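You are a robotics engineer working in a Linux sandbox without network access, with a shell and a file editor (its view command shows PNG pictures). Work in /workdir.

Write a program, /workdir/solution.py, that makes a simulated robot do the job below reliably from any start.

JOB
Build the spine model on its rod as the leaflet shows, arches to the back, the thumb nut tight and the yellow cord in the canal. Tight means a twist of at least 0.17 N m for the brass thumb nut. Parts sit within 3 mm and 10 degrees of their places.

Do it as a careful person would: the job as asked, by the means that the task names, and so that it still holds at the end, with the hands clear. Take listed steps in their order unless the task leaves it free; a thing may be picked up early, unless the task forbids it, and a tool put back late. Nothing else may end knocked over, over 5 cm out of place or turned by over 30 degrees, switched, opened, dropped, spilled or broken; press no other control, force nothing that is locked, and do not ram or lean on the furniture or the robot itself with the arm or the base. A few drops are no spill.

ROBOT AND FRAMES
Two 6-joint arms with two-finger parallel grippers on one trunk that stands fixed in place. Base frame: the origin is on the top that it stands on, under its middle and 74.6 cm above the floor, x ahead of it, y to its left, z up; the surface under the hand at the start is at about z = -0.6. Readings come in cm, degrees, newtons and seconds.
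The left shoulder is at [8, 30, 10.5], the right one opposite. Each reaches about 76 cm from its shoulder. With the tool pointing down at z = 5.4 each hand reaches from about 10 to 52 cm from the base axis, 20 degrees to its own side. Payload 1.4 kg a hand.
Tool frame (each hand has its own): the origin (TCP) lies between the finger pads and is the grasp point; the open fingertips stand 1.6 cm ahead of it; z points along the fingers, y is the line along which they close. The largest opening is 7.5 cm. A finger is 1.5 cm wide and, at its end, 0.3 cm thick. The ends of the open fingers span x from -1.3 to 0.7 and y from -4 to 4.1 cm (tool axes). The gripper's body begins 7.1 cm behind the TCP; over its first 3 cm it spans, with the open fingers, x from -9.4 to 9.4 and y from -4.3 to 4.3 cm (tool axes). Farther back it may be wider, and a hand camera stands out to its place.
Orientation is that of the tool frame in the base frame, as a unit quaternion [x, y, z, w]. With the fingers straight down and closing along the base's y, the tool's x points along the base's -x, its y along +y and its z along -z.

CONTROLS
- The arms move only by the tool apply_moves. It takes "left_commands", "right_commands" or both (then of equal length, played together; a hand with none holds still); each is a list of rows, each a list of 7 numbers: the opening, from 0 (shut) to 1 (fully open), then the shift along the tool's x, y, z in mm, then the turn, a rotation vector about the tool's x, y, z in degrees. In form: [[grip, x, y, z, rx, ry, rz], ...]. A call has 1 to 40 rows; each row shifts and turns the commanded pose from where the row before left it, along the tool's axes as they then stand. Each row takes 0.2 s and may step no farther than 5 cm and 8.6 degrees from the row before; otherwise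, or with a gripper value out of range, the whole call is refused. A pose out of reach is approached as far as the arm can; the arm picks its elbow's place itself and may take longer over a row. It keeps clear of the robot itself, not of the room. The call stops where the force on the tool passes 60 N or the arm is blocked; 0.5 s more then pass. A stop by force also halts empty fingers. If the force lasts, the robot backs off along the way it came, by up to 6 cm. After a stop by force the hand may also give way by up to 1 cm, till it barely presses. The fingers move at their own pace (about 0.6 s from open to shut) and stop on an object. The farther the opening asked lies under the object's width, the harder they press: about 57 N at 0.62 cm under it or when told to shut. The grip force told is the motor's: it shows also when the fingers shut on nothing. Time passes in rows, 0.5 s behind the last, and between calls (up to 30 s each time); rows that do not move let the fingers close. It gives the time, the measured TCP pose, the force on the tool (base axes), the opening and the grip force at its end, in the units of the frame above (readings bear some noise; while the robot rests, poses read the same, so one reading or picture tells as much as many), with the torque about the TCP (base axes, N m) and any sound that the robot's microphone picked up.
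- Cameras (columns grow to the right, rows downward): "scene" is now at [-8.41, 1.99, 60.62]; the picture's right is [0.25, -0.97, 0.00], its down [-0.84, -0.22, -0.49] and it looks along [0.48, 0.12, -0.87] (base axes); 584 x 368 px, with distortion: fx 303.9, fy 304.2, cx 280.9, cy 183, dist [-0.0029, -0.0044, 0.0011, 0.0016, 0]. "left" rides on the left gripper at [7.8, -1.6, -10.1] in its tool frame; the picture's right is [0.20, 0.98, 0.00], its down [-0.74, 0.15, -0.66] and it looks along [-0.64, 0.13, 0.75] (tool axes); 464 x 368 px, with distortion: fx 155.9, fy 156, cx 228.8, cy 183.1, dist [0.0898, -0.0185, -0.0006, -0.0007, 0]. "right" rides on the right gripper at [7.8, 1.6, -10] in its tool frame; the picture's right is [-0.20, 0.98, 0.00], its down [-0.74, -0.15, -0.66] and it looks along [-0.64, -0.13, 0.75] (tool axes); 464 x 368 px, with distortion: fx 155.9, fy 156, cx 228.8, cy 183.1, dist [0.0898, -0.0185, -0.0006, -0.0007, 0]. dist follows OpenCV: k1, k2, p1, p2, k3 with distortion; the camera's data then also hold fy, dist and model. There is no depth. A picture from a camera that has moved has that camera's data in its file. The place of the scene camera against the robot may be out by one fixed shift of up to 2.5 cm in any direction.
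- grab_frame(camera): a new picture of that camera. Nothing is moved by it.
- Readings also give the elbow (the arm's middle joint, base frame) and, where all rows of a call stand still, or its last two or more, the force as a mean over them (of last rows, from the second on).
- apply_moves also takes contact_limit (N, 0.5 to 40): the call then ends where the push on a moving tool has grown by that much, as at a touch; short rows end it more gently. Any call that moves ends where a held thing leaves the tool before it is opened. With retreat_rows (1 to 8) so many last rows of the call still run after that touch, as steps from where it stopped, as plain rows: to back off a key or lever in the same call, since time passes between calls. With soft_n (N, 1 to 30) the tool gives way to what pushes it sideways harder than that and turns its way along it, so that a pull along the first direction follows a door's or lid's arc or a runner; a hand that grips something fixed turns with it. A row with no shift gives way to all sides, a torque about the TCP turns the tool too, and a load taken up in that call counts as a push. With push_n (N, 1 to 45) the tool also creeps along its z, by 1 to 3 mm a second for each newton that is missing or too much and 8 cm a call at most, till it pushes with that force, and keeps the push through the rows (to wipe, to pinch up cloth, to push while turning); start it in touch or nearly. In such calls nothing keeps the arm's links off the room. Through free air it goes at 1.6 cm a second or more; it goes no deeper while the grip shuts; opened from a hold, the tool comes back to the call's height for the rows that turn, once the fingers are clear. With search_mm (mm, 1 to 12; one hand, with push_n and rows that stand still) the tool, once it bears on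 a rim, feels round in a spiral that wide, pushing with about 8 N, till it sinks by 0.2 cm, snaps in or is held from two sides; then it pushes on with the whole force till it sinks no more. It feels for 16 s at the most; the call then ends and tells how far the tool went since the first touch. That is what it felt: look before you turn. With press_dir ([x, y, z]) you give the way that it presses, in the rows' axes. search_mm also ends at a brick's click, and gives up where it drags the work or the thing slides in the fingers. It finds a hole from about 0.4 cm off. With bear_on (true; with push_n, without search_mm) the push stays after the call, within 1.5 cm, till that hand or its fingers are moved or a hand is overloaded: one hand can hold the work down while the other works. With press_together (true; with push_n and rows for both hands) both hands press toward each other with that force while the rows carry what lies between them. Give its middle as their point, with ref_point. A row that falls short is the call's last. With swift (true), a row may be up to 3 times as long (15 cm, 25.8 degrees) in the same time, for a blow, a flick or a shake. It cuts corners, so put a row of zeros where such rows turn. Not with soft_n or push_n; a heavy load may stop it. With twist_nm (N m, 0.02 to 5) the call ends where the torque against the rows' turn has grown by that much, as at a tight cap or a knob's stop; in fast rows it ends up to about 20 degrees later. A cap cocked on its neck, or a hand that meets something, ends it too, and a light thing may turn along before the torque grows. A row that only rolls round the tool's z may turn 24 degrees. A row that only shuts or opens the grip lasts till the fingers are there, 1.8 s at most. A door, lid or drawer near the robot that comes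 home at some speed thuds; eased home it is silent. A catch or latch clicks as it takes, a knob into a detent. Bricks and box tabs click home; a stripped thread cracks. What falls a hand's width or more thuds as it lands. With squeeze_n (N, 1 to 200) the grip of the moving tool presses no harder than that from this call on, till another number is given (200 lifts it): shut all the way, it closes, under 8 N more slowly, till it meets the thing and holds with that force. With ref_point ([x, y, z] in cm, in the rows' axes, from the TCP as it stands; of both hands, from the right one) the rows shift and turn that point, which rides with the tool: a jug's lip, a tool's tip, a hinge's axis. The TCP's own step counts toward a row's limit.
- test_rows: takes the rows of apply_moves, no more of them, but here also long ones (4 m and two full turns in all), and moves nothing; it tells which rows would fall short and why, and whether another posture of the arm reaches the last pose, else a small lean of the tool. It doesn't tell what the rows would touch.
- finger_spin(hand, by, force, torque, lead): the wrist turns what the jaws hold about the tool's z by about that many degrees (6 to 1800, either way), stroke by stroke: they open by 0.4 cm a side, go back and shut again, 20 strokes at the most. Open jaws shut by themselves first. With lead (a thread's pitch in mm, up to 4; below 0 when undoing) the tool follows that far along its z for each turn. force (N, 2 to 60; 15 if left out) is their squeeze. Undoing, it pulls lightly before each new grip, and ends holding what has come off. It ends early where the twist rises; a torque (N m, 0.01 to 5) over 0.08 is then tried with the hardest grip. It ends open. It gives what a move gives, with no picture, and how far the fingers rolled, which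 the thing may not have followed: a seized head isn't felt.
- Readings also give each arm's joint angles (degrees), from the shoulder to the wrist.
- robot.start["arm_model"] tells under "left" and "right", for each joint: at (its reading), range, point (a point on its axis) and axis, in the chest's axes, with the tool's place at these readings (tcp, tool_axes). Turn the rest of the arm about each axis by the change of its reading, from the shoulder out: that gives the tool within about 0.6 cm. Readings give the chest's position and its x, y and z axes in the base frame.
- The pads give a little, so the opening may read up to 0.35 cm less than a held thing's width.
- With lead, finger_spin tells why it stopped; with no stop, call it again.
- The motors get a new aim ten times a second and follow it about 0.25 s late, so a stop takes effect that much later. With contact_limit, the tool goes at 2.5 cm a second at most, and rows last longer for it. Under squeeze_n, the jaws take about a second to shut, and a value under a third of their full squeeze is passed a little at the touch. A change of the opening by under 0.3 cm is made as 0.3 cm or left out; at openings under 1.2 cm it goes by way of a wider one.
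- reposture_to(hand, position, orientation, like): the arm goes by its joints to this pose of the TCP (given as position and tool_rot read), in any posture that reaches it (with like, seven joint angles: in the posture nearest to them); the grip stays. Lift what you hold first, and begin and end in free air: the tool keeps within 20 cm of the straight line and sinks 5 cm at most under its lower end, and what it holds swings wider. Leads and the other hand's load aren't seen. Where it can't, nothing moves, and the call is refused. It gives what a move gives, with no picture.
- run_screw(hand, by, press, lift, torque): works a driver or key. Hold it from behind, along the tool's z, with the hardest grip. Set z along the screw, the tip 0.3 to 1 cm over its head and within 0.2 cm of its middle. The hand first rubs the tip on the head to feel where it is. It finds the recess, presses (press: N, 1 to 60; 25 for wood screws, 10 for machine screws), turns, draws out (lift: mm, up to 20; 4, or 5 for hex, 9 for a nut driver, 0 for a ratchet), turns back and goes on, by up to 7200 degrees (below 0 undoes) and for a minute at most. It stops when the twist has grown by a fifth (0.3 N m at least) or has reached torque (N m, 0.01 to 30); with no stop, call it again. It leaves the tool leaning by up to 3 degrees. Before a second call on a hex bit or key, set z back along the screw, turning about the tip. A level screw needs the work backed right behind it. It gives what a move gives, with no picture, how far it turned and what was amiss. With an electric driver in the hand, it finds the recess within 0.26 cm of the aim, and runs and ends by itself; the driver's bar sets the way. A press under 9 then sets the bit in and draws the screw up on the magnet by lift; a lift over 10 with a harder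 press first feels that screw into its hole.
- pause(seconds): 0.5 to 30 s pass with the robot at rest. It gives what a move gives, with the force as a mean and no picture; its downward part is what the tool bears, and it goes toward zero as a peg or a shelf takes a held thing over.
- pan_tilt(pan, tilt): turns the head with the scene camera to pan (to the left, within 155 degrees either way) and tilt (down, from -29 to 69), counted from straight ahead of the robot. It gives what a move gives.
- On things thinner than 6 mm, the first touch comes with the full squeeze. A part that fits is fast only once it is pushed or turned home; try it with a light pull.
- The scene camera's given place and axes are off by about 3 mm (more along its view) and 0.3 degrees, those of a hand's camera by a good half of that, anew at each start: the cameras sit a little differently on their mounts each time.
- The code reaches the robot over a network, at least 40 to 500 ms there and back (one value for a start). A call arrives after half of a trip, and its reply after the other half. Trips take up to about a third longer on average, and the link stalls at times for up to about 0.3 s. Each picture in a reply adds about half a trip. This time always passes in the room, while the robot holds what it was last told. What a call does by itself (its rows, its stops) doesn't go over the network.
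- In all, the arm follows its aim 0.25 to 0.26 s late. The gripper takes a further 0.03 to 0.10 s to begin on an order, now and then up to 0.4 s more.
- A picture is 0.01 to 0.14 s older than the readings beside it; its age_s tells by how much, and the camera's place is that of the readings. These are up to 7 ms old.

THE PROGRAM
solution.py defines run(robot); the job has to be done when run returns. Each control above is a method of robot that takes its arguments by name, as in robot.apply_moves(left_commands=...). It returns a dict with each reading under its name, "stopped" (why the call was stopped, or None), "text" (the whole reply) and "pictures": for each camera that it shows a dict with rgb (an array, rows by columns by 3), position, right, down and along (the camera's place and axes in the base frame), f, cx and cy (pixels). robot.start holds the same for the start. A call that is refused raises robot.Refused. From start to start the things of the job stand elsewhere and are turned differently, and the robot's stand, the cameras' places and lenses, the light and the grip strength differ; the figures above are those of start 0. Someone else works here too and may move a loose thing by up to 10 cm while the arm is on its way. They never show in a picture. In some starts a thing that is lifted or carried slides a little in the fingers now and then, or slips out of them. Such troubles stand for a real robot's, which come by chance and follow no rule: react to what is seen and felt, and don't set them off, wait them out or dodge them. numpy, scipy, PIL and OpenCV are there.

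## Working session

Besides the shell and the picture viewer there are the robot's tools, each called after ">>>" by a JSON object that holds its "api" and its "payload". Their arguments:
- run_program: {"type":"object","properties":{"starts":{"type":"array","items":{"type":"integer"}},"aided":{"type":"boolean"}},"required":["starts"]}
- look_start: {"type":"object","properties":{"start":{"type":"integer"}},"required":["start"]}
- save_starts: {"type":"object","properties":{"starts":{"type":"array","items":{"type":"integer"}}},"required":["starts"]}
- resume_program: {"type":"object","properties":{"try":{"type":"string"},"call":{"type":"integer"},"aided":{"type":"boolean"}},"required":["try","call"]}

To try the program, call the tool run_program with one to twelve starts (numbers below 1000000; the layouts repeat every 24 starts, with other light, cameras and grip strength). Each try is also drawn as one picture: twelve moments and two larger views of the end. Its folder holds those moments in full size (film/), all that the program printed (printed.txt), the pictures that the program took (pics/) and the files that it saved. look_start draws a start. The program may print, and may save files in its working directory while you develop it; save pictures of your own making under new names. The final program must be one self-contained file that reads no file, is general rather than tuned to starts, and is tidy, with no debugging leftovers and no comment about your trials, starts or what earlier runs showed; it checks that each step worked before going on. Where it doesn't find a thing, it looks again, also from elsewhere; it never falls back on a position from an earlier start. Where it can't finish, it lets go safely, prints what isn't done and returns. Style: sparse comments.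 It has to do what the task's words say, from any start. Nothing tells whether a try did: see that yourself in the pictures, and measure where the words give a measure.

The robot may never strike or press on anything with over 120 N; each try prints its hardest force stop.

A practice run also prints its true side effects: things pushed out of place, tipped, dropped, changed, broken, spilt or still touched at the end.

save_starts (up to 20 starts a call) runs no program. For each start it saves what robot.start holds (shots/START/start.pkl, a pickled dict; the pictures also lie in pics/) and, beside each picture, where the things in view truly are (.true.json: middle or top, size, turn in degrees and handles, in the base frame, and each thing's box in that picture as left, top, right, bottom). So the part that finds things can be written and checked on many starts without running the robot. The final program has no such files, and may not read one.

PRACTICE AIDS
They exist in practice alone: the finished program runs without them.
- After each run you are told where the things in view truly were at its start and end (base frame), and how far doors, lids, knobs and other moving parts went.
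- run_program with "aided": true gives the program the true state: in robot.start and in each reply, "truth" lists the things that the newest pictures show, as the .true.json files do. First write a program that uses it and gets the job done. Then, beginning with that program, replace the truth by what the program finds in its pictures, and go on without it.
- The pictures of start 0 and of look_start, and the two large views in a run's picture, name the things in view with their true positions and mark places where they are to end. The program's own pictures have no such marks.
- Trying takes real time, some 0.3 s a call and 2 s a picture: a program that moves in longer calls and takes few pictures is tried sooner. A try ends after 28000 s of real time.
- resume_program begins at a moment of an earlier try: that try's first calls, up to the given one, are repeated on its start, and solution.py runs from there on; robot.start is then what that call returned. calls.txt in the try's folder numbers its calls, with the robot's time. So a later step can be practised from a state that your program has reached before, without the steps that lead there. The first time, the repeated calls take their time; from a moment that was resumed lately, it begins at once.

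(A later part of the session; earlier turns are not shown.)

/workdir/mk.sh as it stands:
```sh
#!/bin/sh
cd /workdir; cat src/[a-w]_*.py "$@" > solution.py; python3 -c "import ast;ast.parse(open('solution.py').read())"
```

```bash
cd /workdir && cat src/j_job.py
```

```text
ORDER = [kind for colour in TIPS for kind in ("disc", colour)] + ["collar", "nut"]
THREAD_TOP, NUT_TOP, FLANGE_SEAT = 26.3, 27.05, 24.45
# how far behind the rod the cord belongs, and where its flange just clears the nut
CORD_PLACE, FLANGE_CLEAR = 2.8, 2.38
# twists as felt through the joints: surely tight enough, and at the nut's firm stop
TIGHT, SNUG = 0.26, 0.38


class Builder(Handler):
    """Builds the spine."""

    top, troubled = SACRUM_TOP, False

    def prepare(self):
        views = self.survey()
        self.builder = min(self.arms, key=lambda arm: norm(arm.chain.base - self.stand.p + 12 * heading(self.stand.yaw)))
        views += self.dance(self.other(self.builder), 7) + self.dance(self.builder, 8)
        self.calibrate(views, (4.5, 3))
        self.find_rod(calibrate=True)

    def find_rod(self, calibrate=False, noise=0.0):
        arm, stand = self.builder, self.stand
        side = bearing(stand.p - arm.chain.base) - 35 * arm.chain.mirror
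        yaw, tilt, back, z = np.array([(stand.yaw, 25, 10, 15), (stand.yaw, 52, 7, 19), (stand.yaw, 52, 7, 29),
                                       (side, 45, 8, 28), (side, 30, 10, 17)]).T
        q = arm.chain.joints(stand.p - heading(yaw) * back[:, None] + np.outer(z, UP), attitude(yaw, tilt))
        views = self.tour(arm, q[self.gaps(arm, q, self.world.obstacles()) > 1.5])
        if calibrate:
            self.calibrate(views, (1.5,))
            self.world.revise(self.calibration.views)
        elif self.stand_moved:
            fits = [fit for _, fit in self.world.sightings(views, stand, 3)[0]] or [stand]
            self.shift_stack(np.median([t.p for t in fits], 0), np.median([t.yaw for t in fits]))
        if self.top < 20:
            piece = max(self.top + 1, 14), BAR_TOP - 0.8
        elif self.top < THREAD_TOP:
            piece = max(self.top, BAR_TOP) + 0.2, ROD_TOP - 0.2, 0.25
        else:
            piece = *self.world.all("collar")[0].p[2] + np.array([0.15, 0.8]), SHAPES["collar"].radius
        if len(views) > 1:
            place = rod_place(views, stand.p, stand.yaw, *piece)
            self.shift_stack(place - np.clip(place - stand.p, -noise, noise), stand.yaw)
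        self.rod_known, self.stand_moved = True, False

    def upright(self, z):
        """The tool's axes with the held part at height z; low down, the gripper leans clear of the rod."""
        return attitude(self.stand.yaw, np.interp(z, (15, 21), (55, self.held.grip.tilt)))

    def probe(self, point, rot, offset, tolerance, depth):
        """Let a point of the tool down onto this place; give how far it sinks in."""
        arm = self.builder
        arm.hover(point + 0.4 * UP, rot, offset, tolerance)
        arm.shift((point[2] - depth - arm.carried(offset)[2]) * UP, step=0.3)
        return point[2] - arm.carried(offset)[2]

    def thread(self):
        """Feel for the pin with the held part's hole, always at the likeliest place that is left."""
        arm, held = self.builder, self.held
        catch, count = (0.1, 26) if held.thing.kind in ("collar", "nut") else (0.2, 12)
        rot = self.upright(ROD_TOP)
        self.travel(arm, arm.chain.joints(self.stand.p + (ROD_TOP + 2.5) * UP - rot @ held.offset, rot))
        self.rod_known = False
        self.refresh()
        steps = np.arange(-48, 49) * catch / 6
        spots = vec(steps, steps[:, None], 0)
        chance = (1 + (steps[:, None] / (0.2 + catch)) ** 2) ** -3 / (1 + (steps / (0.1 + catch)) ** 2)
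        spots = spots @ turn(2, -self.stand.yaw) + self.stand.p - 0.05 * heading(bearing(self.stand.p - arm.chain.base))
        for _ in range(count):
            spot = spots.reshape(-1, 3)[ndimage.gaussian_filter(chance, 3).argmax()]
            depth = self.probe(spot + ROD_TOP * UP, rot, held.offset, 0.06 + catch / 4, 0.9)
            if depth < -0.5 or not self.holding():
                raise Trouble(f"the {held.thing.kind} has slid in the fingers")
            if 0.3 < depth < 0.7:
                arm.shift(-0.6 * UP, step=0.3)
            if arm.carried(held.offset)[2] < ROD_TOP - 0.7:
                self.rod_known = True
                return
            felt = np.linspace(spot, arm.carried(held.offset), 4)[:, None, None]
            chance *= 1 - 0.92 * np.exp(-(norm((spots - felt)[..., :2]).min(0) / catch) ** 4)
            arm.shift(1.5 * UP)
        raise Trouble(f"the {held.thing.kind} does not find the rod")

    def slide(self, seat):
        """Guide the held part down the rod in stages; give the height at which it came to rest."""
        arm, offset = self.builder, self.held.offset
        p, rot = arm.target()
        point = p + rot @ offset
        z = arm.carried(offset)[2]
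        lag = point[2] - z
        while z > seat:
            z = max(seat, z - (3 if z > BAR_TOP else 6))
            rot = self.upright(z)
            arm.line(vec(*point[:2], z + lag) - rot @ offset, rot, step=0.9)
            if arm.carried(offset)[2] > z + 0.9:
                raise Trouble(f"the {self.held.thing.kind} sticks on the rod")
        return arm.carried(offset)[2]

    def mount(self, kind):
        if not self.rod_known:
            self.find_rod()
        self.fetch(kind)
        self.thread()
        try:
            self.slide(THREAD_TOP - 0.3 if kind == "nut" else self.top - 0.15)
        except Trouble:
            if self.holding():
                raise
            print(f"The {kind} slipped down the rod by itself.")
        self.release(self.stand.p + self.top * UP, self.stand.yaw)
        self.top += SHAPES[kind].height
        self.builder.shift(UP - 5 * heading(self.stand.yaw))

    def wind(self, grip, yaw, **options):
        """Turn the hand about the rod to this heading."""
        now = bearing(self.builder.target()[1][:, 2])
        yaws = np.linspace(now, yaw, int(abs(now - yaw) / 7.7) + 2)[1:]
        self.builder.follow(grip.joints(self.world.all("nut")[0].p, yaws), **options)

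    def grasp_nut(self, grip):
        self.builder.jaws(0, squeeze_n=200)
        if abs(self.builder.opening - grip.width) > 0.6:
            raise Trouble("the fingers missed the nut")

    def twist(self):
        """The torque about the rod that the hand bears at rest."""
        arm = self.builder
        arm.read(self.robot.pause(seconds=0.5))
        lever = (arm.pose()[0] - self.stand.p) / 100
        return (arm.reply[arm.side + "_wrist_torque"] + np.cross(lever, arm.reply[arm.side + "_ft_force"]))[2]

    def stroke(self, grip, first, last, limit):
        """Spin the nut on through one long stroke; tell whether it resisted."""
        arm, resisted = self.builder, False
        self.wind(grip, first)
        self.grasp_nut(grip)
        try:
            self.wind(grip, last, twist_nm=limit)
        except Trouble as trouble:
            resisted = "torque" in str(trouble)
            if not resisted:
                raise
        arm.jaws(grip.opening)
        arm.sync()
        return resisted

    def snug(self, grip, yaw):
        """Turn the nut in small steps, pressing the stand down by it; give the twists beyond the joints' friction."""
        arm, nut = self.builder, self.world.all("nut")[0]
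        self.wind(grip, yaw + 31)
        self.wind(grip, yaw + 24)
        friction, felt = self.twist(), [0]
        self.grasp_nut(grip)
        for step in range(24, -28, -3):
            arm.bear(grip.joints(nut.p, yaw + step), nut.p, -10 * UP, -np.clip(felt[-1], 0, TIGHT) * UP)
            felt.append(self.twist() - friction)
            if felt[-1] > SNUG or sum(np.greater(felt, TIGHT)) > 7:
                break
        arm.send([arm.q])
        arm.jaws(grip.opening)
        arm.sync()
        return felt

    def tighten(self):
        """Spin the nut down clockwise until it resists, then draw it tight."""
        arm, nut = self.builder, self.world.all("nut")[0]
        grip = Grip(arm, "nut", 0, 55, floor=0.25)
        yaw = bearing(nut.p - arm.chain.base)
        yaws = yaw + 7.6 * np.arange(7, -8, -1)
        path = grip.joints(nut.p, yaws)
        yaws = yaws[(arm.chain.room(path) > 4) & (self.gaps(arm, path, self.world.obstacles(*self.stack())) > 0.3)]
        arm.grip = grip.opening / Arm.SPAN
        self.travel(arm, grip.joints(nut.p + UP - 4 * heading(yaw), yaw))
        arm.line(*grip.pose(nut.p, yaw))
        twists = [0]
        for _ in range(45):
            if self.stroke(grip, yaws[0], yaws[-1], min(0.2 + 0.0015 * len(twists), 0.35)):
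                twists += self.snug(grip, yaw)
            if twists[-1] > SNUG or sum(np.greater(twists, TIGHT)) > 7:
                break
        else:
            raise Trouble("the nut does not get tight")
        arm.line(*grip.pose(nut.p + UP - 4 * heading(yaw), yaw))

    def gauge(self, rot, flange):
        """Feel how far behind the rod the cord's flange slips past the nut."""
        arm, back = self.builder, heading(self.stand.yaw)
        near, far, aim = 1.0, 4.2, FLANGE_CLEAR + 0.1
        for _ in range(8):
            passed = self.probe(self.stand.p + aim * back + (NUT_TOP + 0.15) * UP, rot, flange, 0.1, 0.6) > 0.35
            at = (arm.carried(flange) - self.stand.p) @ back
            near, far = (near, min(far, at)) if passed else (max(near, at), far)
            arm.shift(1.3 * UP)
            if far - near < 0.2:
                return (near + far) / 2
            aim += np.clip((near + far) / 2 - at, -0.25, 0.25)
        raise Trouble("the cord's flange does not find the nut's edge")

    def lay_cord(self):
        self.refresh()
        self.find_rod(noise=0.1)
        self.fetch("cord")
        arm, held, stand, back = self.builder, self.held, self.stand, heading(self.stand.yaw)
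        seat = stand.p + CORD_PLACE * back + FLANGE_SEAT * UP
        flange, along = held.offset + held.axes @ (1.2 * UP), held.axes @ turn(1, CORD_SLOPE)[:, 0]
        rot = attitude(stand.yaw, np.degrees(np.arctan2(along[0], along[2])))

        def check(height):
            if arm.carried(flange)[2] > seat[2] + height + 0.6:
                raise Trouble("the cord sticks in the canal")

        self.travel(arm, arm.chain.joints(seat + 10 * UP - rot @ flange, rot))
        arm.hover(seat + 8 * UP - 0.2 * back, rot, flange, 0.12)
        for height in (5.5, 3.8):
            arm.shift((seat[2] + height - arm.carried(flange)[2]) * UP, step=0.6)
            check(height)
        flange = flange + (FLANGE_CLEAR - self.gauge(rot, flange)) * back @ rot
        arm.hover(seat + 1.7 * UP, rot, flange, 0.07)
        check(1.7)
        self.release(seat, stand.yaw, 0.9)
        arm.shift(3 * UP, step=0.8)
        self.rest()
        view = self.scene()
        knob = cv2.getRectSubPix(view.rgb, (7, 3), view.project(seat + 1.8 * UP).tolist()) + 1.0
        if np.percentile(knob[..., 2] / knob[..., 1], 25) > 0.86:
            self.world.things.remove(held.thing)
            raise Trouble("the cord's yellow knob does not show above the canal")

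    def withdraw(self, arm):
        """Move a hand clear of the rod and the table."""
        arm.sync()
        p, rot = arm.pose()
        at_rod = norm((p - self.stand.p)[:2]) < 4.5 and p[2] > SACRUM_TOP
        if at_rod and (self.held or self.top > THREAD_TOP):
            lowest = (self.held.balls()[:, :3] @ rot[2]).min() if self.held else -1.7
            arm.shift(max(ROD_TOP + 1.5 - lowest - p[2], 0) * UP, step=0.9)
        elif at_rod:
            arm.shift(UP - 5 * unit(rot[:, 2] * [1, 1, 0]))
        elif p[2] < 6:
            arm.rise(7 - p[2])

    def recover(self):
        """Get the hands clear after a step went wrong, and set down what they still hold."""
        if self.held and not self.holding():
            self.held = None
        for arm in self.arms:
            arm.bias = np.zeros(3)
            if self.builder and abs(arm.q - PARK).max() > 3:
                self.failed.append((arm, arm.q))
                if not self.held:
                    arm.jaws(arm.opening + 1.2)
                self.withdraw(arm)
        if self.held:
            self.put_aside()

    def attempt(self, step, *arguments):
        for _ in range(6):
            try:
                if self.troubled:
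                    self.recover()
                self.troubled = False
                step(*arguments)
                return True
            except Exception as trouble:
                self.troubled = True
                print(f"Trouble: {trouble}")
        return False


def run(robot):
    job = Builder(robot)
    steps = [("finding the parts", job.prepare), *[(f"mounting the {kind}", job.mount, kind) for kind in ORDER],
             ("tightening the nut", job.tighten), ("laying the cord", job.lay_cord)]
    while steps and job.attempt(*steps[0][1:]):
        del steps[0]
    undone = [step[0] for step in steps] + ([] if job.attempt(job.rest) else ["parking the hands"])
    print(f"Not done: {', '.join(undone)}." if undone else "The model is built.")
```

```bash
cd /workdir && ./mk.sh && wc solution.py && cat mock.sh && (timeout 500 ./mock.sh 3 7 2>&1 | tail -20)
```

```text
 1843 11118 89126 solution.py
export OMP_NUM_THREADS=1 OPENBLAS_NUM_THREADS=1
python3 tools/mock.py 0 1 2 3 4 5 6 7 8 9 10 11 > /tmp/m1.txt 2>&1 &  python3 tools/mock.py 12 13 14 15 16 17 18 19 20 21 22 23 > /tmp/m2.txt 2>&1; wait
cat /tmp/m1.txt /tmp/m2.txt | python3 -c "
import sys,re
for l in sys.stdin:
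    w=l.split();print(w[0]+w[1],*re.findall(r'<<.*?>>|\w+-?\d+\*\d+|rod[0-4]',l),end='; ') if w[0].isdigit() else print(l,end='')"
0l <<the cord's yellow knob does not show above the canal>>; 1r <<the cord's yellow knob does not show above the canal>>; 2r coR-20*2 <<the cord's yellow knob does not show above the canal>>; 3l <<the cord's yellow knob does not show above the canal>>; 4l blL36*6 <<the cord's yellow knob does not show above the canal>>; 5l puL0*2 <<the cord's yellow knob does not show above the canal>>; 6l diL36*2 <<the cord's yellow knob does not show above the canal>>; 7r coR36*2 <<the cord's yellow knob does not show above the canal>>; 8l diR0*1 blL12*2 <<the cord's yellow knob does not show above the canal>>; 9l <<the cord's yellow knob does not show above the canal>>; 10l diL-35*4 <<the cord's yellow knob does not show above the canal>>; 11r <<the cord's yellow knob does not show above the canal>>; 12l rod4 diL0*2 rod4 coR44*4 <<the cord's yellow knob does not show above the canal>>; 13l diR44*2 <<the cord's yellow knob does not show above the canal>>; 14r diR-20*2 nuR51*2 <<the cord's yellow knob does not show above the canal>>; 15r <<the cord's yellow knob does not show above the canal>>; 16l diL25*2 <<the cord's yellow knob does not show above the canal>>; 17l <<the cord's yellow knob does not show above the canal>>; 18r <<the cord's yellow knob does not show above the canal>>; 19l diR0*2 <<the cord's yellow knob does not show above the canal>>; 20r puL0*2 <<the cord's yellow knob does not show above the canal>>; 21l <<the cord's yellow knob does not show above the canal>>; 22l grL-20*2 diL44*4 <<the cord's yellow knob does not show above the canal>>; 23l diR44*2 <<the cord's yellow knob does not show above the canal>>; 
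```

```bash
cd /workdir && cat src/i_plan.py src/h_rig.py
```

```text
RISE = 4.5
KNOB = (-1.55, 0, 1.4)
YAWS = np.arange(0.0, 360, 15)


class Grip:
    """A way to hold a kind of part: across its body, or by a thin handle at a point of its own frame."""

    def __init__(self, arm, kind, twist, tilt, lean=0, handle=None, floor=0.0):
        self.arm, self.kind, self.twist, self.tilt = arm, kind, twist, tilt
        self.rot = attitude(twist, tilt) @ turn(0, lean)
        self.cost = abs(tilt) / 40 + abs(lean) / 10 + abs(wrap(twist, 90)) / 15 + 2 * bool(handle)
        if kind == "cord" and abs(twist) < 90:
            self.cost += max(20 - tilt, 0) / 3  # the fingers' broad side would meet the flange
        self.square = twist % 180 == 0 and not lean and not handle
        forward = np.clip(tilt / 45, -1, 1)
        if handle or kind == "cord":
            self.least = self.width = 1.15 if kind == "cord" else 0.85
            self.place, lift = (handle or KNOB) - self.rot @ vec(0.3 * max(forward, 0), 0, 0.8), 0.25
        else:
            body = SHAPES[kind].solids[0][0]
            self.least, self.width = np.ptp(body[:, 0]), np.ptp(body @ heading(twist + 90))
            self.place = -self.rot @ vec(0.7 * forward, 0, 1.5)
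            lift = np.interp(tilt, (30, 55), (0.6, 1.25)) if kind in TIPS and not lean else 0.3 if kind == "nut" else 0.17
        self.opening = self.width + 1.3
        tips = self.place[2] + 1.6 * self.rot[2, 2] - abs(self.rot[2]) @ [0.7, self.opening / 2 + 0.3, 0]
        self.place += max(floor + lift - tips, 0) * UP - self.rot @ arm.middle

    def pose(self, p, yaw):
        return p + turn(2, yaw) @ self.place, turn(2, yaw) @ self.rot

    def joints(self, p, yaw):
        return self.arm.chain.joints(*self.pose(p, yaw))


def plain_ways(kind):
    twists = {360: (0, 180), 180: (0, 90), 0: (0,)}[SHAPES[kind].period]
    return list(itertools.product(twists, (-20, 0, 25, 50)))


def odd_ways(kind):
    tilts = (-35, -20, 0, 12, 25, 36, 44, 51)
    if kind == "cord":
        return list(itertools.product((-25, 0, 25, 155, 180, 205), tilts, (-45, -30, -15, 0, 15, 30, 45)))
    if kind not in TIPS:
        return list(itertools.product(range(0, SHAPES[kind].period or 1, 15), tilts, [0] if kind == "disc" else (-10, 0, 10)))
    twists, span = (-25, 0, 25, 155, 180, 205), VERTEBRAE[kind][3]
    ways = [*itertools.product(twists, tilts, (-14, 0, 14)), *itertools.product(twists, tilts, (-25, 0, 25), [(5.9, 0, 1.1)])]
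    for side in (-1, 1):
        process = (2.9, side * max(span / 2 - 0.5, 2.9), 1.4)
        ways += itertools.product(side * np.array([-60, -80, -100, -120]), tilts[2:], (-25, 0, 25), [process])
    return ways


class Held:
    """A part in the fingers, with its origin and its axes in the tool frame."""

    def __init__(self, thing, grip):
        p, rot = grip.arm.pose()
        self.thing, self.grip = thing, grip
        self.offset = rot.T @ (thing.p - p) * [1, 0, 1] + grip.arm.middle
        self.axes = rot.T @ turn(2, thing.yaw)

    def balls(self):
        points = self.thing.shape.points
        rim = points[np.unique((points @ blob(1, 0).T).argmax(0))]
        return np.c_[rim @ self.axes.T + self.offset, np.full(len(rim), 0.3)]

    def firm(self):
        return 0.85 * self.grip.least - 0.4 < self.grip.arm.opening < self.grip.width + 0.7


class Handler(Rig):
    """Picks parts up and passes them over the table until the building arm can take them the right way."""

    builder = unfound = handled = None
    rod_known = stand_moved = False

    @property
    def stand(self):
        return self.world.all("stand")[0]

    def stack(self):
        return [self.stand] + [t for t in self.world.things if t.p[2] >= SACRUM_TOP]

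    def shift_stack(self, p, yaw):
        for thing in self.stack():
            thing.p[:2], thing.yaw = p[:2], yaw

    def refresh(self):
        """Check in a picture of the scene whether a part or the stand has been moved."""
        view = self.scene()
        self.world.track(view)
        found = locate(view, self.world.mask(view, self.stand), self.stand, 11, 32)
        if found.score > 0.74 and (norm(found.p - self.stand.p) > 1.2 or abs(found.yaw - self.stand.yaw) > 5):
            self.shift_stack(found.p, found.yaw)
            self.rod_known, self.stand_moved = False, True
            raise Trouble("the stand has moved")

    def effort(self, thing, grip, p, yaw):
        """How awkward the grip is on the thing if it lies at p, turned by yaw; infinite where it won't do."""
        arm = grip.arm
        q = grip.joints(p, yaw)
        room = arm.chain.room(q)
        gaps = self.gaps(arm, q, self.world.obstacles(thing, *self.beneath(thing)), grip.opening)
        effort = (np.interp(gaps, (0.1, 0.3, 1.2), (8, 3.6, 0)) + 0.3 * np.maximum(10 - room, 0) + ((q[..., 4] - 90) / 40) ** 2
                  + (q[..., 5] / 90) ** 2 + (q[..., 0] / 95) ** 8 + (norm(p - arm.chain.base) / 51) ** 8 + self.mistrust(arm, q))
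        return np.where((gaps > 0.05) & (room > 2.5), effort, np.inf)

    def beneath(self, thing):
        """The parts that the cord rests on or against."""
        if thing.kind != "cord" or thing not in self.world.things:
            return []
        line = thing.p + np.outer(np.arange(-2, 7, 0.5), heading(thing.yaw))
        return [t for t in self.world.parts() if t is not thing and block_distance(line, t.blocks()).min() < 0.5]

    def final_grips(self, kind):
        ways = {"vertebra": [(0, 55)], "cord": [(180, -20), (180, -8)]}.get(family(kind), [(0, 50)])
        return [Grip(self.builder, kind, *way) for way in ways]

    def free_spots(self, thing):
        """Places on the table, and for each of YAWS how crowded the thing would lie there."""
        blocks = self.world.blocks(thing) + frame_blocks(self.builder.chain)
        spots = vec(np.arange(10, 60, 3.5), np.arange(-49, 50, 3.5)[:, None], 0).reshape(-1, 3)
        spots = spots[(self.world.inset(spots) > 10) & (block_distance(spots, blocks) > 3.5)][:, None]
        points = thing.shape.points
        outline = points[(points @ heading(YAWS[::2]).T).argmax(0)] * [1, 1, 0]
        gaps = block_distance(spots[:, None] + outline @ turn(2, -YAWS), blocks).min(-1)
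        return spots, np.where(gaps > 1.5, np.maximum(4.5 - gaps, 0) + norm(spots - thing.p) / 40, np.inf)

    def plan(self, thing, direct=True):
        """The next grip on the thing, the turn of it that looks alike, and where to set it down if it must be."""
        copies = 360 // (thing.shape.period or 15)
        alike = np.arange(copies) * 360 / copies
        finals = self.final_grips(thing.kind)
        efforts = np.array([self.effort(thing, grip, thing.p, thing.yaw + alike) for grip in finals])
        if direct and efforts.min() < 7 and not self.beneath(thing):
            k, i = np.unravel_index(efforts.argmin(), efforts.shape)
            return finals[k], alike[i], None
        spots, crowding = self.free_spots(thing)
        rest = np.min([self.effort(thing, grip, spots, YAWS) for grip in finals], 0)
        rest = np.where(rest < 6, 2 * rest, np.inf)
        keep = np.union1d(np.r_[(rest + crowding).argmin(0), (rest + crowding).min(1).argsort()[:36:3]],
                          np.arange(0, len(spots), len(spots) // 12 + 1))
        spots, crowding, rest = spots[keep], crowding[keep], rest[keep]
        plain = [Grip(arm, thing.kind, *way) for arm in self.arms for way in plain_ways(thing.kind)]
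        reach = np.array([self.effort(thing, grip, spots, YAWS) + grip.cost for grip in plain])
        for _ in range(2):
            rest = np.minimum(rest, 14 + (reach + (reach + crowding + rest).min((1, 2), keepdims=True)).min(0))
            rest = np.tile(rest.reshape(len(spots), copies, -1).min(1), copies)
        best, floor = (np.inf, None), 0.55 * bool(self.beneath(thing))
        for ways in (plain_ways, odd_ways):
            grips = [Grip(arm, thing.kind, *way, floor=floor) for arm in self.arms for way in ways(thing.kind)]
            efforts = np.array([2 * self.effort(thing, grip, thing.p, thing.yaw + alike) + grip.cost for grip in grips])
            for k in efforts.min(1).argsort()[:12]:
                total = efforts[k].min() + self.effort(thing, grips[k], spots, YAWS) + crowding + rest
                if total.min() < best[0]:
                    spot, yaw = np.unravel_index(total.argmin(), total.shape)
                    best = total.min(), (grips[k], alike[efforts[k].argmin()], (spots[spot, 0], YAWS[yaw]))
            if best[1] and efforts.min() < 11:
                break
        return best[1]

    def inspect(self, thing, grip, alike):
        """Take a close look at a part, and another if it is unclear; tell whether the grip still suits it."""
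        views, found, q = [], Thing(thing.kind, thing.p), grip.joints(thing.p, thing.yaw + alike)
        while len(views) < 2 and found.score < 0.6:
            views.append(self.look(grip.arm, thing, q, views))
            mask = self.world.mask_for(views[-1], thing)
            fits = locate(views[-1], mask, thing, 2.5, 25), identify(views[-1], mask, thing, 4)
            found = strongest([found, *(fit for fit in fits if not self.world.taken(fit, thing))])
        mistaken = found.kind == "disc" and identify(views[-1], mask, Thing("vertebra", found.p), 1.5).score > max(found.score - 0.1, 0.62)
        if mistaken or found.score < (0.45 if thing.score > SURE and norm(found.p - thing.p) < 0.8 else 0.56):
            self.failed.append((grip.arm, q))
            self.world.drop(thing)
            self.world.search(views, SURE)
            return False
        same = norm(found.p - thing.p) < 2.5 and abs(found.yaw - thing.yaw) < 20
        thing.p, thing.yaw, thing.score = found.p, found.yaw, max(found.score, thing.score * same)
        thing.colours = (thing.colours + found.colours) / 2 if same else found.colours
        self.world.name_vertebrae()
        return same and thing.kind == grip.kind and np.isfinite(self.effort(thing, grip, thing.p, np.array([thing.yaw + alike]))[0])

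    def descend(self, arm, q):
        self.travel(arm, arm.chain.raised(q, [RISE])[0])
        arm.lower(q)

    def pick(self, thing, grip):
        arm = grip.arm
        arm.grip = min(grip.opening / Arm.SPAN, 1)
        self.descend(arm, grip.joints(thing.p, thing.yaw))
        arm.jaws(0, squeeze_n=25 if thing.kind == "cord" else 45)
        held = Held(thing, grip)
        if not held.firm():
            raise Trouble(f"the fingers missed the {thing.kind}")
        if grip.square:
            thing.gauged = arm.opening
            self.world.name_vertebrae()
        if thing.kind != grip.kind:
            raise Trouble(f"by its width this is not the {grip.kind} one")
        self.held, self.handled = held, thing
        self.world.things.remove(thing)
        arm.rise(RISE + 0.3)

    def holding(self):
        arm = self.held.grip.arm
        return arm.opening > self.held.grip.least / 2 and not arm.lost

    def put(self, p, yaw):
        held, arm = self.held, self.held.grip.arm
        rot = held.grip.pose(p, yaw)[1]
        self.descend(arm, arm.chain.joints(p - rot @ held.offset + 0.05 * UP, rot))
        if not self.holding():
            raise Trouble(f"the {held.thing.kind} slipped out")
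        self.release(arm.carried(held.offset) * [1, 1, 0], yaw)
        arm.rise(RISE)

    def release(self, p, yaw, play=1.3):
        held, arm = self.held, self.held.grip.arm
        held.thing.p, held.thing.yaw = p, yaw
        self.world.things.append(held.thing)
        self.held = None
        arm.jaws(arm.opening + play)

    def put_aside(self):
        thing, grip = self.held.thing, self.held.grip
        spots, crowding = self.free_spots(thing)
        efforts = self.effort(thing, grip, spots, YAWS) + crowding
        spot, yaw = np.unravel_index(efforts.argmin(), efforts.shape)
        self.put(*((spots[spot, 0], YAWS[yaw]) if np.isfinite(efforts.min()) else (thing.p, thing.yaw)))

    def next_move(self, kind):
        """The part to handle next on the way to holding one of this kind, and the plan for it."""
        parts, stand = self.world.parts(), self.stand
        wanted = sorted((t for t in parts if t.kind == kind),
                        key=lambda t: (t is not self.handled, norm(t.p - stand.p - 10 * heading(stand.yaw))))
        choices = [(t, False) for t in parts if self.beneath(t)] + [(t, True) for t in wanted]
        for thing in wanted:
            choices += [(t, False) for t in sorted(parts, key=lambda t: norm(t.p - thing.p))[1:] if norm(t.p - thing.p) < 16]
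        for thing, direct in choices:
            plan = self.plan(thing, direct)
            if plan:
                return thing, *plan
        self.failed.clear()
        self.world.things = [t for t in self.world.things if t not in wanted]
        raise Trouble(f"no way to take the {kind}" if wanted else f"the {kind} is not in sight")

    def fetch(self, kind):
        for _ in range(12):
            self.refresh()
            at_hand = any(t.kind == kind for t in self.world.parts())
            if self.world.lacking() and (self.world.lacking() != self.unfound or not at_hand):
                self.explore()
            self.unfound = self.world.lacking()
            thing, grip, alike, spot = self.next_move(kind)
            if self.inspect(thing, grip, alike):
                thing.yaw += alike
                self.pick(thing, grip)
                if spot is None:
                    return
                self.put(*spot)
        raise Trouble(f"the {kind} does not come to hand")


PARK = np.array([0.0, -35, 90, 20, 90, 0])


class Rig:
    """Both arms and the cameras: moves through free air and keeps the world up to date."""

    def __init__(self, robot):
        self.robot, self.head = robot, Head()
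        self.arms = [Arm(robot, side) for side in ("left", "right")]
        self.calibration = Calibration([arm.chain for arm in self.arms] + [self.head])
        self.world = self.held = None
        self.failed = []
        self.rng = np.random.default_rng(1)

    def balls(self, arm, q):
        body = Body(arm.chain, Arm.SPAN)
        return np.c_[body.centres(q), body.radii]

    def other(self, arm):
        return self.arms[arm is self.arms[0]]

    def gaps(self, arm, q, blocks, opening=Arm.SPAN):
        """Clearance at each posture, with the other arm parked."""
        gaps, possible = np.full(q.shape[:-1], -9.0), arm.chain.room(q) > 2
        if possible.any():
            gaps[possible] = Body(arm.chain, opening).clearance(q[possible], blocks, self.balls(self.other(arm), PARK))
        return gaps

    def mistrust(self, arm, q):
        return sum(8.0 * (abs(q - bad).max(-1) < 14) for owner, bad in self.failed if owner is arm)

    def travel(self, arm, goal, alone=True):
        other = self.other(arm)
        if alone:
            self.park(other)
        load = self.held.balls() if self.held and self.held.grip.arm is arm else None
        body, others = Body(arm.chain, max(arm.opening, arm.grip * Arm.SPAN), load), self.balls(other, other.q)
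        blocks = [b for b in self.world.obstacles() if b[-1] > 2.7]
        ends = np.array([arm.goal, goal])

        def gap(q):
            return np.minimum(body.clearance(q, blocks, others), body.height(q) - 2.0)

        def free(q):
            return gap(q) > np.minimum(margin, (at_ends + margin / 30 * abs(q[:, None] - ends).max(-1)).min(-1))

        at_ends = gap(ends) - 0.3
        for margin in (2.5, 1.0):
            corners = route(arm.chain, *ends, free)
            if corners:
                return arm.swing(corners)
        raise Trouble("no free way for the arm")

    def park(self, arm):
        if abs(arm.q - PARK).max() > 3:
            self.travel(arm, PARK, alone=False)

    def rest(self):
        for arm in self.arms:
            self.park(arm)

    def fold(self, arm):
        """Draw the hand in over its own base and raise it, before anything is known of the table."""
        arm.sync()
        yaw = bearing(arm.pose()[0] - arm.chain.base)
        near = arm.chain.base * [1, 1, 0] + 20 * heading(yaw)
        arm.swing([arm.chain.joints(near + z * UP, attitude(yaw, tilt)) for z, tilt in ((16, 0), (32, 55))] + [PARK])

    def masked(self, view, arms):
        balls = np.vstack([self.balls(arm, arm.q) for arm in arms])
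        view.robot = frame_blocks(arms[0].chain, 12.0), balls * [1, 1, 1, 1.25]
        return view

    def scene(self, pan=None, tilt=58):
        if pan is not None:
            self.robot.pan_tilt(pan=pan, tilt=tilt)
        return self.masked(View(self.robot.grab_frame(camera="scene")["pictures"]["scene"], self.head), self.arms)

    def shot(self, arm, q):
        if not self.held:
            arm.grip = 1.0
        self.travel(arm, q)
        return self.masked(arm.view(), [self.other(arm)])

    def tour(self, arm, postures):
        views, left = [], list(postures)
        while left:
            try:
                views.append(self.shot(arm, left.pop(int(abs(left - arm.q).max(1).argmin()))))
            except Trouble as trouble:
                print(f"A view is left out: {trouble}")
        return views

    def lookouts(self, arm, count, low, high):
        """Random free postures: bearing toward the other arm, reach, height, turn, tilt and lean."""
        way, reach, z, yaw, tilt, lean = self.rng.uniform(low, high, (count, 6)).T
        way = -arm.chain.mirror * way
        p = arm.chain.base * [1, 1, 0] + heading(way) * reach[:, None] + np.outer(z, UP)
        q = arm.chain.joints(p, attitude(way + yaw, tilt) @ turn(0, lean))
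        return q[(self.gaps(arm, q, self.world.obstacles()) > 5) & (Body(arm.chain, Arm.SPAN).height(q) > 9)]

    def survey(self):
        for arm in self.arms:
            self.fold(arm)
        views = [self.scene(pan) for pan in (40, -40, 0)]
        self.world = World(views[-1])
        self.world.search(views)
        if set(FIXTURES) & set(self.world.missing()):
            views += [self.scene(*way) for way in ((20, 45), (-20, 66), (5, 58))]
            self.world.search(views, 0.55)
        if not self.world.all("stand"):
            raise Trouble("the stand is not in sight")
        return views

    def dance(self, arm, count):
        """Pictures from postures that differ as much as they can."""
        q = self.lookouts(arm, 500, (-20, 20, 11, -75, -10, -20), (65, 45, 26, 75, 50, 20))
        chosen = list(q[:1])
        while len(chosen) < min(count, len(q)):
            chosen.append(q[norm((q[:, None] - chosen) * [1, 1, 1, 1, 1, 0.5]).min(1).argmax()])
        return self.tour(arm, chosen)

    def calibrate(self, views, radii):
        for view in views:
            self.calibration.add(view)
        error = self.calibration.solve()
        for radius in radii:
            self.calibration.mark(self.world.review(self.calibration.views, radius))
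            error = self.calibration.solve()
        for arm in self.arms:
            own = [v for v in self.calibration.views if v.owner is arm.chain and v.opening > Arm.SPAN - 0.2]
            arm.middle[1] = finger_middle(own) if own else 0
        return error

    def hidden(self, eyes, points):
        """Whether something tall stands between the eyes and the points."""
        blocks = [b for b in self.world.blocks() + frame_blocks(self.arms[0].chain) if b[-1] > 2.7]
        return np.min([block_distance(points + t * (eyes - points), blocks) for t in np.linspace(0, 1, 12)], 0) < 1

    def eye(self, arm):
        return np.array([7.8, -1.6 * arm.chain.mirror, -10.05])

    def look(self, arm, thing, near, earlier):
        """A close, steep picture of the thing from a posture like near, along another line than the earlier ones."""
        sights = unit(np.array([(-0.25, 0, 1), (-0.53, 0, 1), (-0.25, 0.55, 1), (-0.25, -0.55, 1)]))
        grid = np.meshgrid(np.arange(0, 360, 15), (-15, 0, 15, 30, 45, 60), range(len(sights)), (17, 20, 25, 32))
        yaw, tilt, sight, distance = (a.ravel() for a in grid)
        rot = attitude(yaw, tilt)
        rays = apply(rot, sights[sight])
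        eyes = thing.p + UP - rays * distance[:, None]
        q = arm.chain.joints(eyes - rot @ self.eye(arm), rot)
        good = ((self.gaps(arm, q, self.world.obstacles()) > 1.8) & (Body(arm.chain, Arm.SPAN).height(q) > 3.6)
                & (rays[:, 2] < -0.4))
        cost = (distance / rays[:, 2] ** 2 + 0.2 * abs(q - near).max(1) + 40 * self.hidden(eyes, thing.p + UP)
                + 10 * abs(sights[sight, 1]) + 3 * self.mistrust(arm, q)
                + sum(60 * (rays @ unit(thing.p - v.p) > 0.88) for v in earlier))
        if not good.any():
            raise Trouble(f"no view of the {thing.kind}")
        arm.sync()
        return self.shot(arm, q[good][cost[good].argmin()])

    def outlooks(self, arm, cells):
        """Many free postures, each with how well it would show each of the cells."""
        q = self.lookouts(arm, 5000, (-115, 15, 12, -110, -30, -30), (115, 60, 34, 110, 45, 30))[:900]
        p, rot = arm.chain.pose(q)
        eyes = p + rot @ self.eye(arm)
        rays = cells - eyes[:, None]
        seen = (apply(unit(rays), rot @ [-0.42, 0, 0.91]) > 0.87) * (unit(rays)[..., 2] < -0.55) * np.minimum(32 / norm(rays), 1) ** 2
        i, k = seen.nonzero()
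        seen[i, k] *= ~self.hidden(eyes[i], cells[k])
        return list(zip(seen, itertools.repeat(arm), q))

    def explore(self):
        """Look with the hands at the least seen places on the table till all parts are found."""
        cells = vec(np.arange(-36, 37, 3), np.arange(-57, 58, 3)[:, None], 0.5).reshape(-1, 3)
        cells = cells @ turn(2, self.world.yaw).T + self.world.middle
        self.rest()
        views, unseen, options = [self.scene()], np.ones(len(cells)), []
        for _ in range(16):
            view = views[-1]
            self.world.search([view], SURE)
            if not self.world.lacking():
                return
            mask = cv2.erode(self.world.mask(view, *self.world.parts()), np.ones((13, 13)), borderValue=0)
            shown = cv2.remap(mask, view.project(cells)[None].astype(np.float32), None, cv2.INTER_NEAREST)[0]
            unseen *= 1 - 0.9 * shown * (unit(view.p - cells)[:, 2] > 0.45)
            options = options or [option for arm in self.arms for option in self.outlooks(arm, cells)]
            seen, arm, q = max(options, key=lambda option: option[0] @ unseen)
            unseen *= 1 - 0.5 * seen
            views += self.tour(arm, [q])
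        self.world.search(views, 0.56)
```

```bash
cd /workdir && cp solution.py /workdir/sol_v1.py
```

```text
(no output)
```

>>> {"api": "run_program", "payload": {"starts": [200,201,202,203,204,205]}}

```text
start 200: the program ran to its end; ended at 1288 s after 719 calls; force stops 0; side effects: none; picture: runs/049_start200/film.png
truly, at the start (base frame, cm): spinal disc middle [42.8, -5.7, -0.3], turned -57.0 degrees; red tipped vertebra middle [51.3, 45.7, 0.6], turned -123.0 degrees; spinal disc middle [29.1, -41.1, -0.3], turned 55.0 degrees; orange tipped vertebra middle [10.7, 10.0, 0.6], turned 9.0 degrees; spinal disc middle [53.0, -12.3, -0.3], turned 176.0 degrees; yellow tipped vertebra middle [35.6, 51.5, 0.5], turned 57.0 degrees; spinal disc middle [48.5, -21.5, -0.3], turned -108.0 degrees; green tipped vertebra middle [39.2, 30.3, 0.5], turned 142.0 degrees; spinal disc middle [42.3, -15.0, -0.3], turned 173.0 degrees; blue tipped vertebra middle [54.0, 58.8, 0.5], turned 18.0 degrees; spinal disc middle [27.9, -9.2, -0.3], turned 25.0 degrees; purple tipped vertebra middle [24.6, 30.5, 0.4], turned -158.0 degrees; black collar middle [18.3, -7.6, -0.3], turned 134.0 degrees; spinal cord model middle [53.8, -9.2, 0.1], turned 112.0 degrees; brass thumb nut middle [12.9, -14.9, 0.0], turned 70.0 degrees; cord holder middle [36.3, -29.2, 3.2], turned -102.0 degrees
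truly, at the end (base frame, cm): red tipped vertebra middle [38.0, 10.4, 7.0], turned -101.0 degrees; spinal disc middle [35.4, 11.0, 21.4], turned -103.0 degrees; orange tipped vertebra middle [38.0, 10.4, 10.2], turned -102.0 degrees; spinal disc middle [35.4, 10.9, 8.6], turned 78.0 degrees; yellow tipped vertebra middle [38.0, 10.3, 13.5], turned -103.0 degrees; spinal disc middle [35.4, 11.0, 18.3], turned 78.0 degrees; green tipped vertebra middle [38.1, 10.4, 16.7], turned -101.0 degrees; spinal disc middle [35.4, 11.0, 11.9], turned -104.0 degrees; blue tipped vertebra middle [38.1, 10.4, 19.9], turned -102.0 degrees; spinal disc middle [35.4, 11.0, 15.1], turned 78.0 degrees; purple tipped vertebra middle [38.1, 10.4, 23.0], turned -102.0 degrees; black collar middle [35.4, 11.0, 24.5], turned -167.0 degrees; spinal cord model middle [37.9, 10.1, 21.3], turned 85.0 degrees; brass thumb nut middle [35.3, 10.9, 25.6], turned 111.0 degrees
Trouble: the fingers missed the blue
Trouble: the fingers missed the blue
The model is built.

start 201: the program ran to its end; ended at 1636 s after 832 calls; force stops 0; side effects: none; picture: runs/049_start201/film.png
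truly, at the start (base frame, cm): spinal disc middle [16.4, 3.7, -0.5], turned 99.0 degrees; red tipped vertebra middle [39.9, 31.4, 0.4], turned 15.0 degrees; spinal disc middle [45.0, -17.9, -0.5], turned -59.0 degrees; orange tipped vertebra middle [22.7, 35.3, 0.4], turned 99.0 degrees; spinal disc middle [16.2, -15.4, -0.5], turned -91.0 degrees; yellow tipped vertebra middle [31.1, 55.7, 0.3], turned 48.0 degrees; spinal disc middle [41.8, -7.6, -0.5], turned 101.0 degrees; green tipped vertebra middle [49.0, 0.5, 0.3], turned 165.0 degrees; spinal disc middle [25.4, -1.4, -0.5], turned -161.0 degrees; blue tipped vertebra middle [45.2, 46.0, 0.3], turned -27.0 degrees; spinal disc middle [34.4, -3.3, -0.5], turned 2.0 degrees; purple tipped vertebra middle [20.3, 17.0, 0.2], turned -146.0 degrees; black collar middle [18.1, -3.9, -0.5], turned -132.0 degrees; spinal cord model middle [38.3, -29.1, -0.1], turned 174.0 degrees; brass thumb nut middle [28.8, -10.1, -0.2], turned -81.0 degrees; cord holder middle [43.8, -30.9, 3.0], turned -85.0 degrees
truly, at the end (base frame, cm): spinal disc middle [35.5, 10.4, 18.1], turned 74.0 degrees; red tipped vertebra middle [38.1, 9.8, 6.7], turned -104.0 degrees; spinal disc middle [35.4, 10.4, 14.9], turned 75.0 degrees; orange tipped vertebra middle [38.1, 9.8, 10.0], turned -104.0 degrees; spinal disc middle [35.5, 10.4, 21.2], turned -106.0 degrees; yellow tipped vertebra middle [38.1, 9.7, 13.3], turned -105.0 degrees; spinal disc middle [35.5, 10.4, 5.1], turned -104.0 degrees; green tipped vertebra middle [38.2, 9.6, 16.5], turned -106.0 degrees; spinal disc middle [35.5, 10.4, 8.4], turned -103.0 degrees; blue tipped vertebra middle [38.2, 9.6, 19.6], turned -106.0 degrees; spinal disc middle [35.5, 10.4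, 11.6], turned 76.0 degrees; purple tipped vertebra middle [38.2, 9.6, 22.7], turned -107.0 degrees; black collar middle [35.4, 10.5, 24.2], turned -84.0 degrees; spinal cord model middle [38.3, 9.9, 21.0], turned 90.0 degrees; brass thumb nut middle [35.5, 10.4, 25.4], turned 70.0 degrees
Trouble: the left arm stopped: fell short
The model is built.

start 202: the program ran to its end; ended at 1359 s after 858 calls; force stops 0; side effects: none; picture: runs/049_start202/film.png
truly, at the start (base frame, cm): spinal disc middle [37.5, -0.6, 0.2], turned 38.0 degrees; red tipped vertebra middle [31.6, 36.5, 1.1], turned -102.0 degrees; spinal disc middle [50.5, 7.1, 0.2], turned -8.0 degrees; orange tipped vertebra middle [15.7, 7.8, 1.1], turned -171.0 degrees; spinal disc middle [16.9, -13.8, 0.2], turned -17.0 degrees; yellow tipped vertebra middle [24.3, 58.1, 1.0], turned 68.0 degrees; spinal disc middle [30.8, -11.2, 0.2], turned 67.0 degrees; green tipped vertebra middle [42.4, 29.3, 1.0], turned 86.0 degrees; spinal disc middle [14.9, 27.6, 0.2], turned -126.0 degrees; blue tipped vertebra middle [36.4, 53.2, 1.0], turned -22.0 degrees; spinal disc middle [43.5, -7.4, 0.2], turned -108.0 degrees; purple tipped vertebra middle [17.7, 36.7, 0.9], turned 75.0 degrees; black collar middle [17.0, -24.2, 0.2], turned -31.0 degrees; spinal cord model middle [46.4, -2.5, 0.6], turned -163.0 degrees; brass thumb nut middle [46.1, -20.3, 0.5], turned -72.0 degrees; cord holder middle [36.9, -25.0, 3.7], turned -99.0 degrees
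truly, at the end (base frame, cm): spinal disc middle [33.3, 14.9, 5.8], turned 80.0 degrees; red tipped vertebra middle [35.9, 14.3, 7.4], turned -101.0 degrees; spinal disc middle [33.3, 14.8, 12.3], turned 79.0 degrees; orange tipped vertebra middle [35.9, 14.4, 10.7], turned -100.0 degrees; spinal disc middle [33.2, 14.9, 21.9], turned 79.0 degrees; yellow tipped vertebra middle [36.0, 14.4, 14.0], turned -102.0 degrees; spinal disc middle [33.3, 14.9, 15.6], turned 79.0 degrees; green tipped vertebra middle [36.0, 14.3, 17.2], turned -101.0 degrees; spinal disc middle [33.2, 14.9, 18.8], turned -101.0 degrees; blue tipped vertebra middle [36.0, 14.4, 20.4], turned -100.0 degrees; spinal disc middle [33.3, 14.9, 9.0], turned -102.0 degrees; purple tipped vertebra middle [36.1, 14.3, 23.4], turned -102.0 degrees; black collar middle [33.2, 15.0, 25.0], turned 51.0 degrees; spinal cord model middle [36.0, 14.7, 21.7], turned 108.0 degrees; brass thumb nut middle [33.3, 14.9, 26.1], turned -168.0 degrees
Trouble: the fingers missed the disc
Trouble: the fingers missed the disc
Trouble: the left arm stopped: fell short
Trouble: the left arm stopped: stopped in row 4 (left hand): the held thing left the tool; the commanded pose is now the measured one
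The model is built.

start 203: the program ran to its end; ended at 1209 s after 710 calls; force stops 0; side effects: none; picture: runs/049_start203/film.png
truly, at the start (base frame, cm): spinal disc middle [21.2, -10.0, -0.1], turned -29.0 degrees; red tipped vertebra middle [41.5, 21.5, 0.8], turned -84.0 degrees; spinal disc middle [45.1, -21.2, -0.1], turned 75.0 degrees; orange tipped vertebra middle [11.4, 13.5, 0.8], turned 126.0 degrees; yellow tipped vertebra middle [26.0, 25.5, 0.8], turned -125.0 degrees; spinal disc middle [37.2, -29.9, -0.1], turned -5.0 degrees; green tipped vertebra middle [41.0, 9.7, 0.7], turned -63.0 degrees; spinal disc middle [21.0, -23.5, -0.1], turned -42.0 degrees; blue tipped vertebra middle [40.0, 35.5, 0.7], turned -109.0 degrees; spinal disc middle [49.3, -12.6, -0.1], turned 71.0 degrees; purple tipped vertebra middle [18.0, 1.3, 0.6], turned -98.0 degrees; black collar middle [35.0, -39.7, 0.0], turned -14.0 degrees; spinal cord model middle [50.4, -32.3, 0.3], turned 148.0 degrees; brass thumb nut middle [28.6, -23.8, 0.2], turned -179.0 degrees; cord holder middle [45.9, -47.4, 3.4], turned -88.0 degrees; leaflet middle [58.7, 17.6, 12.8], turned -91.0 degrees
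truly, at the end (base frame, cm): spinal disc middle [34.7, -8.9, 15.3], turned -91.0 degrees; red tipped vertebra middle [37.4, -9.0, 7.2], turned -92.0 degrees; spinal disc middle [34.7, -8.9, 8.8], turned 89.0 degrees; orange tipped vertebra middle [37.4, -8.9, 10.5], turned -91.0 degrees; spinal disc middle [34.7, -8.9, 21.7], turned 89.0 degrees; yellow tipped vertebra middle [37.5, -9.0, 13.7], turned -91.0 degrees; spinal disc middle [34.7, -8.9, 12.1], turned -91.0 degrees; green tipped vertebra middle [37.5, -9.0, 17.0], turned -91.0 degrees; spinal disc middle [34.8, -8.9, 18.5], turned 89.0 degrees; blue tipped vertebra middle [37.5, -8.9, 20.1], turned -91.0 degrees; spinal disc middle [34.7, -8.9, 5.5], turned 89.0 degrees; purple tipped vertebra middle [37.6, -8.9, 23.2], turned -91.0 degrees; black collar middle [34.6, -8.9, 24.7], turned 11.0 degrees; spinal cord model middle [37.6, -9.0, 21.5], turned 96.0 degrees; brass thumb nut middle [34.7, -8.9, 25.9], turned 163.0 degrees
Trouble: the right arm stopped: fell short
The model is built.

start 204: the program ran to its end; ended at 838 s after 333 calls; force stops 6, the hardest at 78 N; side effects: none; picture: runs/049_start204/film.png
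truly, at the start (base frame, cm): spinal disc middle [53.6, -14.8, -0.2], turned 21.0 degrees; red tipped vertebra middle [38.5, 54.0, 0.6], turned -44.0 degrees; spinal disc middle [18.6, -16.3, -0.2], turned 16.0 degrees; orange tipped vertebra middle [7.8, 48.2, 0.6], turned 91.0 degrees; spinal disc middle [20.0, -27.7, -0.2], turned -13.0 degrees; yellow tipped vertebra middle [14.6, 68.3, 0.6], turned 76.0 degrees; spinal disc middle [12.3, 19.8, -0.2], turned -154.0 degrees; green tipped vertebra middle [33.8, 41.4, 0.6], turned -89.0 degrees; spinal disc middle [18.9, 30.1, -0.2], turned -138.0 degrees; blue tipped vertebra middle [39.6, 67.4, 0.6], turned -9.0 degrees; spinal disc middle [22.4, 14.8, -0.2], turned 81.0 degrees; purple tipped vertebra middle [21.8, 39.4, 0.5], turned 78.0 degrees; black collar middle [12.3, -6.9, -0.2], turned 166.0 degrees; spinal cord model middle [50.4, 14.9, 0.2], turned 98.0 degrees; brass thumb nut middle [47.9, 10.0, 0.1], turned 52.0 degrees; spine stand middle [33.9, 21.6, 13.0], turned -86.0 degrees
truly, at the end (base frame, cm): spinal disc middle [53.6, -14.8, -0.2], turned 21.0 degrees; red tipped vertebra middle [35.5, 21.7, 7.0], turned -86.0 degrees; spinal disc middle [18.6, -16.3, -0.2], turned 16.0 degrees; orange tipped vertebra middle [35.5, 21.6, 10.3], turned -87.0 degrees; spinal disc middle [20.0, -27.7, -0.2], turned -13.0 degrees; spinal disc middle [32.8, 21.5, 12.0], turned -86.0 degrees; green tipped vertebra middle [33.8, 41.4, 0.6], turned -89.0 degrees; spinal disc middle [32.8, 21.5, 8.7], turned -85.0 degrees; blue tipped vertebra middle [39.6, 67.4, 0.6], turned -9.0 degrees; spinal disc middle [32.8, 21.5, 5.4], turned 93.0 degrees; purple tipped vertebra middle [21.8, 39.4, 0.5], turned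 78.0 degrees; black collar middle [12.3, -6.9, -0.2], turned 166.0 degrees; spinal cord model middle [50.4, 14.9, 0.2], turned 98.0 degrees; brass thumb nut middle [47.9, 10.0, 0.1], turned 52.0 degrees
t hand): the force on the tool passed its limit at 64 N (the readings are from after the stop); the commanded pose is now the measured one
A view is left out: the right arm stopped: stopped in row 19 (right hand): the force on the tool passed its limit at 68 N (the readings are from after the stop); the commanded pose is now the measured one
A view is left out: the right arm stopped: stopped in row 15 (right hand): the force on the tool passed its limit at 73 N (the readings are from after the stop); the commanded pose is now the measured one
A view is left out: the right arm stopped: stopped in row 16 (right hand): the force on the tool passed its limit at 72 N (the readings are from after the stop); the commanded pose is now the measured one
A view is left out: the right arm stopped: stopped in row 10 (right hand): the arm was blocked (hand on something outside); the commanded pose is now the measured one
A view is left out: the right arm stopped: stopped in row 17 (right hand): the force on the tool passed its limit at 72 N (the readings are from after the stop); the commanded pose is now the measured one
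A view is left out: the right arm stopped: stopped in row 6 (right hand): the force on the tool passed its limit at 78 N (the readings are from after the stop); the commanded pose is now the measured one
Trouble: the right arm stopped: stopped in row 25 (right hand): the arm was blocked (hand on something outside); the commanded pose is now the measured one
Trouble: the right arm stopped: stopped in row 7 (right hand): the arm was blocked (forearm on something outside); the commanded pose is now the measured one
Trouble: the right arm stopped: stopped in row 7 (right hand): the arm was blocked (forearm on something outside); the commanded pose is now the measured one
Trouble: the right arm stopped: stopped in row 6 (right hand): the arm was blocked (forearm on something outside); the commanded pose is now the measured one
Trouble: the right arm stopped: stopped in row 6 (right hand): the arm was blocked (forearm on something outside); the commanded pose is now the measured one
Trouble: the right arm stopped: stopped in row 6 (right hand): the arm was blocked (forearm on something outside); the commanded pose is now the measured one
Not done: mounting the yellow, mounting the disc, mounting the green, mounting the disc, mounting the blue, mounting the disc, mounting the purple, mounting the collar, mounting the nut, tightening the nut, laying the cord.

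start 205: the program ran to its end; ended at 1426 s after 684 calls; force stops 0; side effects: none; picture: runs/049_start205/film.png
truly, at the start (base frame, cm): spinal disc middle [25.8, -2.1, 0.3], turned 131.0 degrees; red tipped vertebra middle [47.2, 45.0, 1.2], turned 90.0 degrees; spinal disc middle [41.8, -16.3, 0.3], turned 19.0 degrees; orange tipped vertebra middle [20.0, 35.3, 1.2], turned 130.0 degrees; spinal disc middle [47.0, -29.2, 0.3], turned 101.0 degrees; yellow tipped vertebra middle [23.8, 55.1, 1.2], turned -57.0 degrees; spinal disc middle [58.4, 2.9, 0.3], turned -6.0 degrees; green tipped vertebra middle [42.7, 34.4, 1.1], turned 90.0 degrees; spinal disc middle [40.0, -1.9, 0.3], turned 144.0 degrees; blue tipped vertebra middle [41.0, 63.8, 1.1], turned -134.0 degrees; spinal disc middle [27.0, -27.5, 0.3], turned 139.0 degrees; purple tipped vertebra middle [17.7, 17.8, 1.0], turned 69.0 degrees; black collar middle [14.2, -19.5, 0.4], turned 127.0 degrees; spinal cord model middle [16.3, -11.9, 0.7], turned 44.0 degrees; brass thumb nut middle [20.8, 9.3, 0.6], turned -85.0 degrees; cord holder middle [37.7, -24.8, 3.8], turned -99.0 degrees
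truly, at the end (base frame, cm): spinal disc middle [34.3, 15.2, 12.5], turned -99.0 degrees; red tipped vertebra middle [36.9, 14.8, 7.6], turned -99.0 degrees; spinal disc middle [34.3, 15.2, 15.7], turned 81.0 degrees; orange tipped vertebra middle [36.9, 14.8, 10.9], turned -97.0 degrees; spinal disc middle [34.2, 15.2, 18.9], turned -98.0 degrees; yellow tipped vertebra middle [37.0, 14.7, 14.1], turned -100.0 degrees; spinal disc middle [34.3, 15.2, 9.2], turned 82.0 degrees; green tipped vertebra middle [37.0, 14.9, 17.4], turned -98.0 degrees; spinal disc middle [34.3, 15.2, 5.9], turned -99.0 degrees; blue tipped vertebra middle [37.0, 14.9, 20.5], turned -97.0 degrees; spinal disc middle [34.3, 15.2, 22.1], turned -97.0 degrees; purple tipped vertebra middle [37.1, 14.8, 23.6], turned -98.0 degrees; black collar middle [34.2, 15.3, 25.1], turned -148.0 degrees; spinal cord model middle [37.0, 14.7, 21.9], turned 88.0 degrees; brass thumb nut middle [34.2, 15.2, 26.3], turned -53.0 degrees
The model is built.
```

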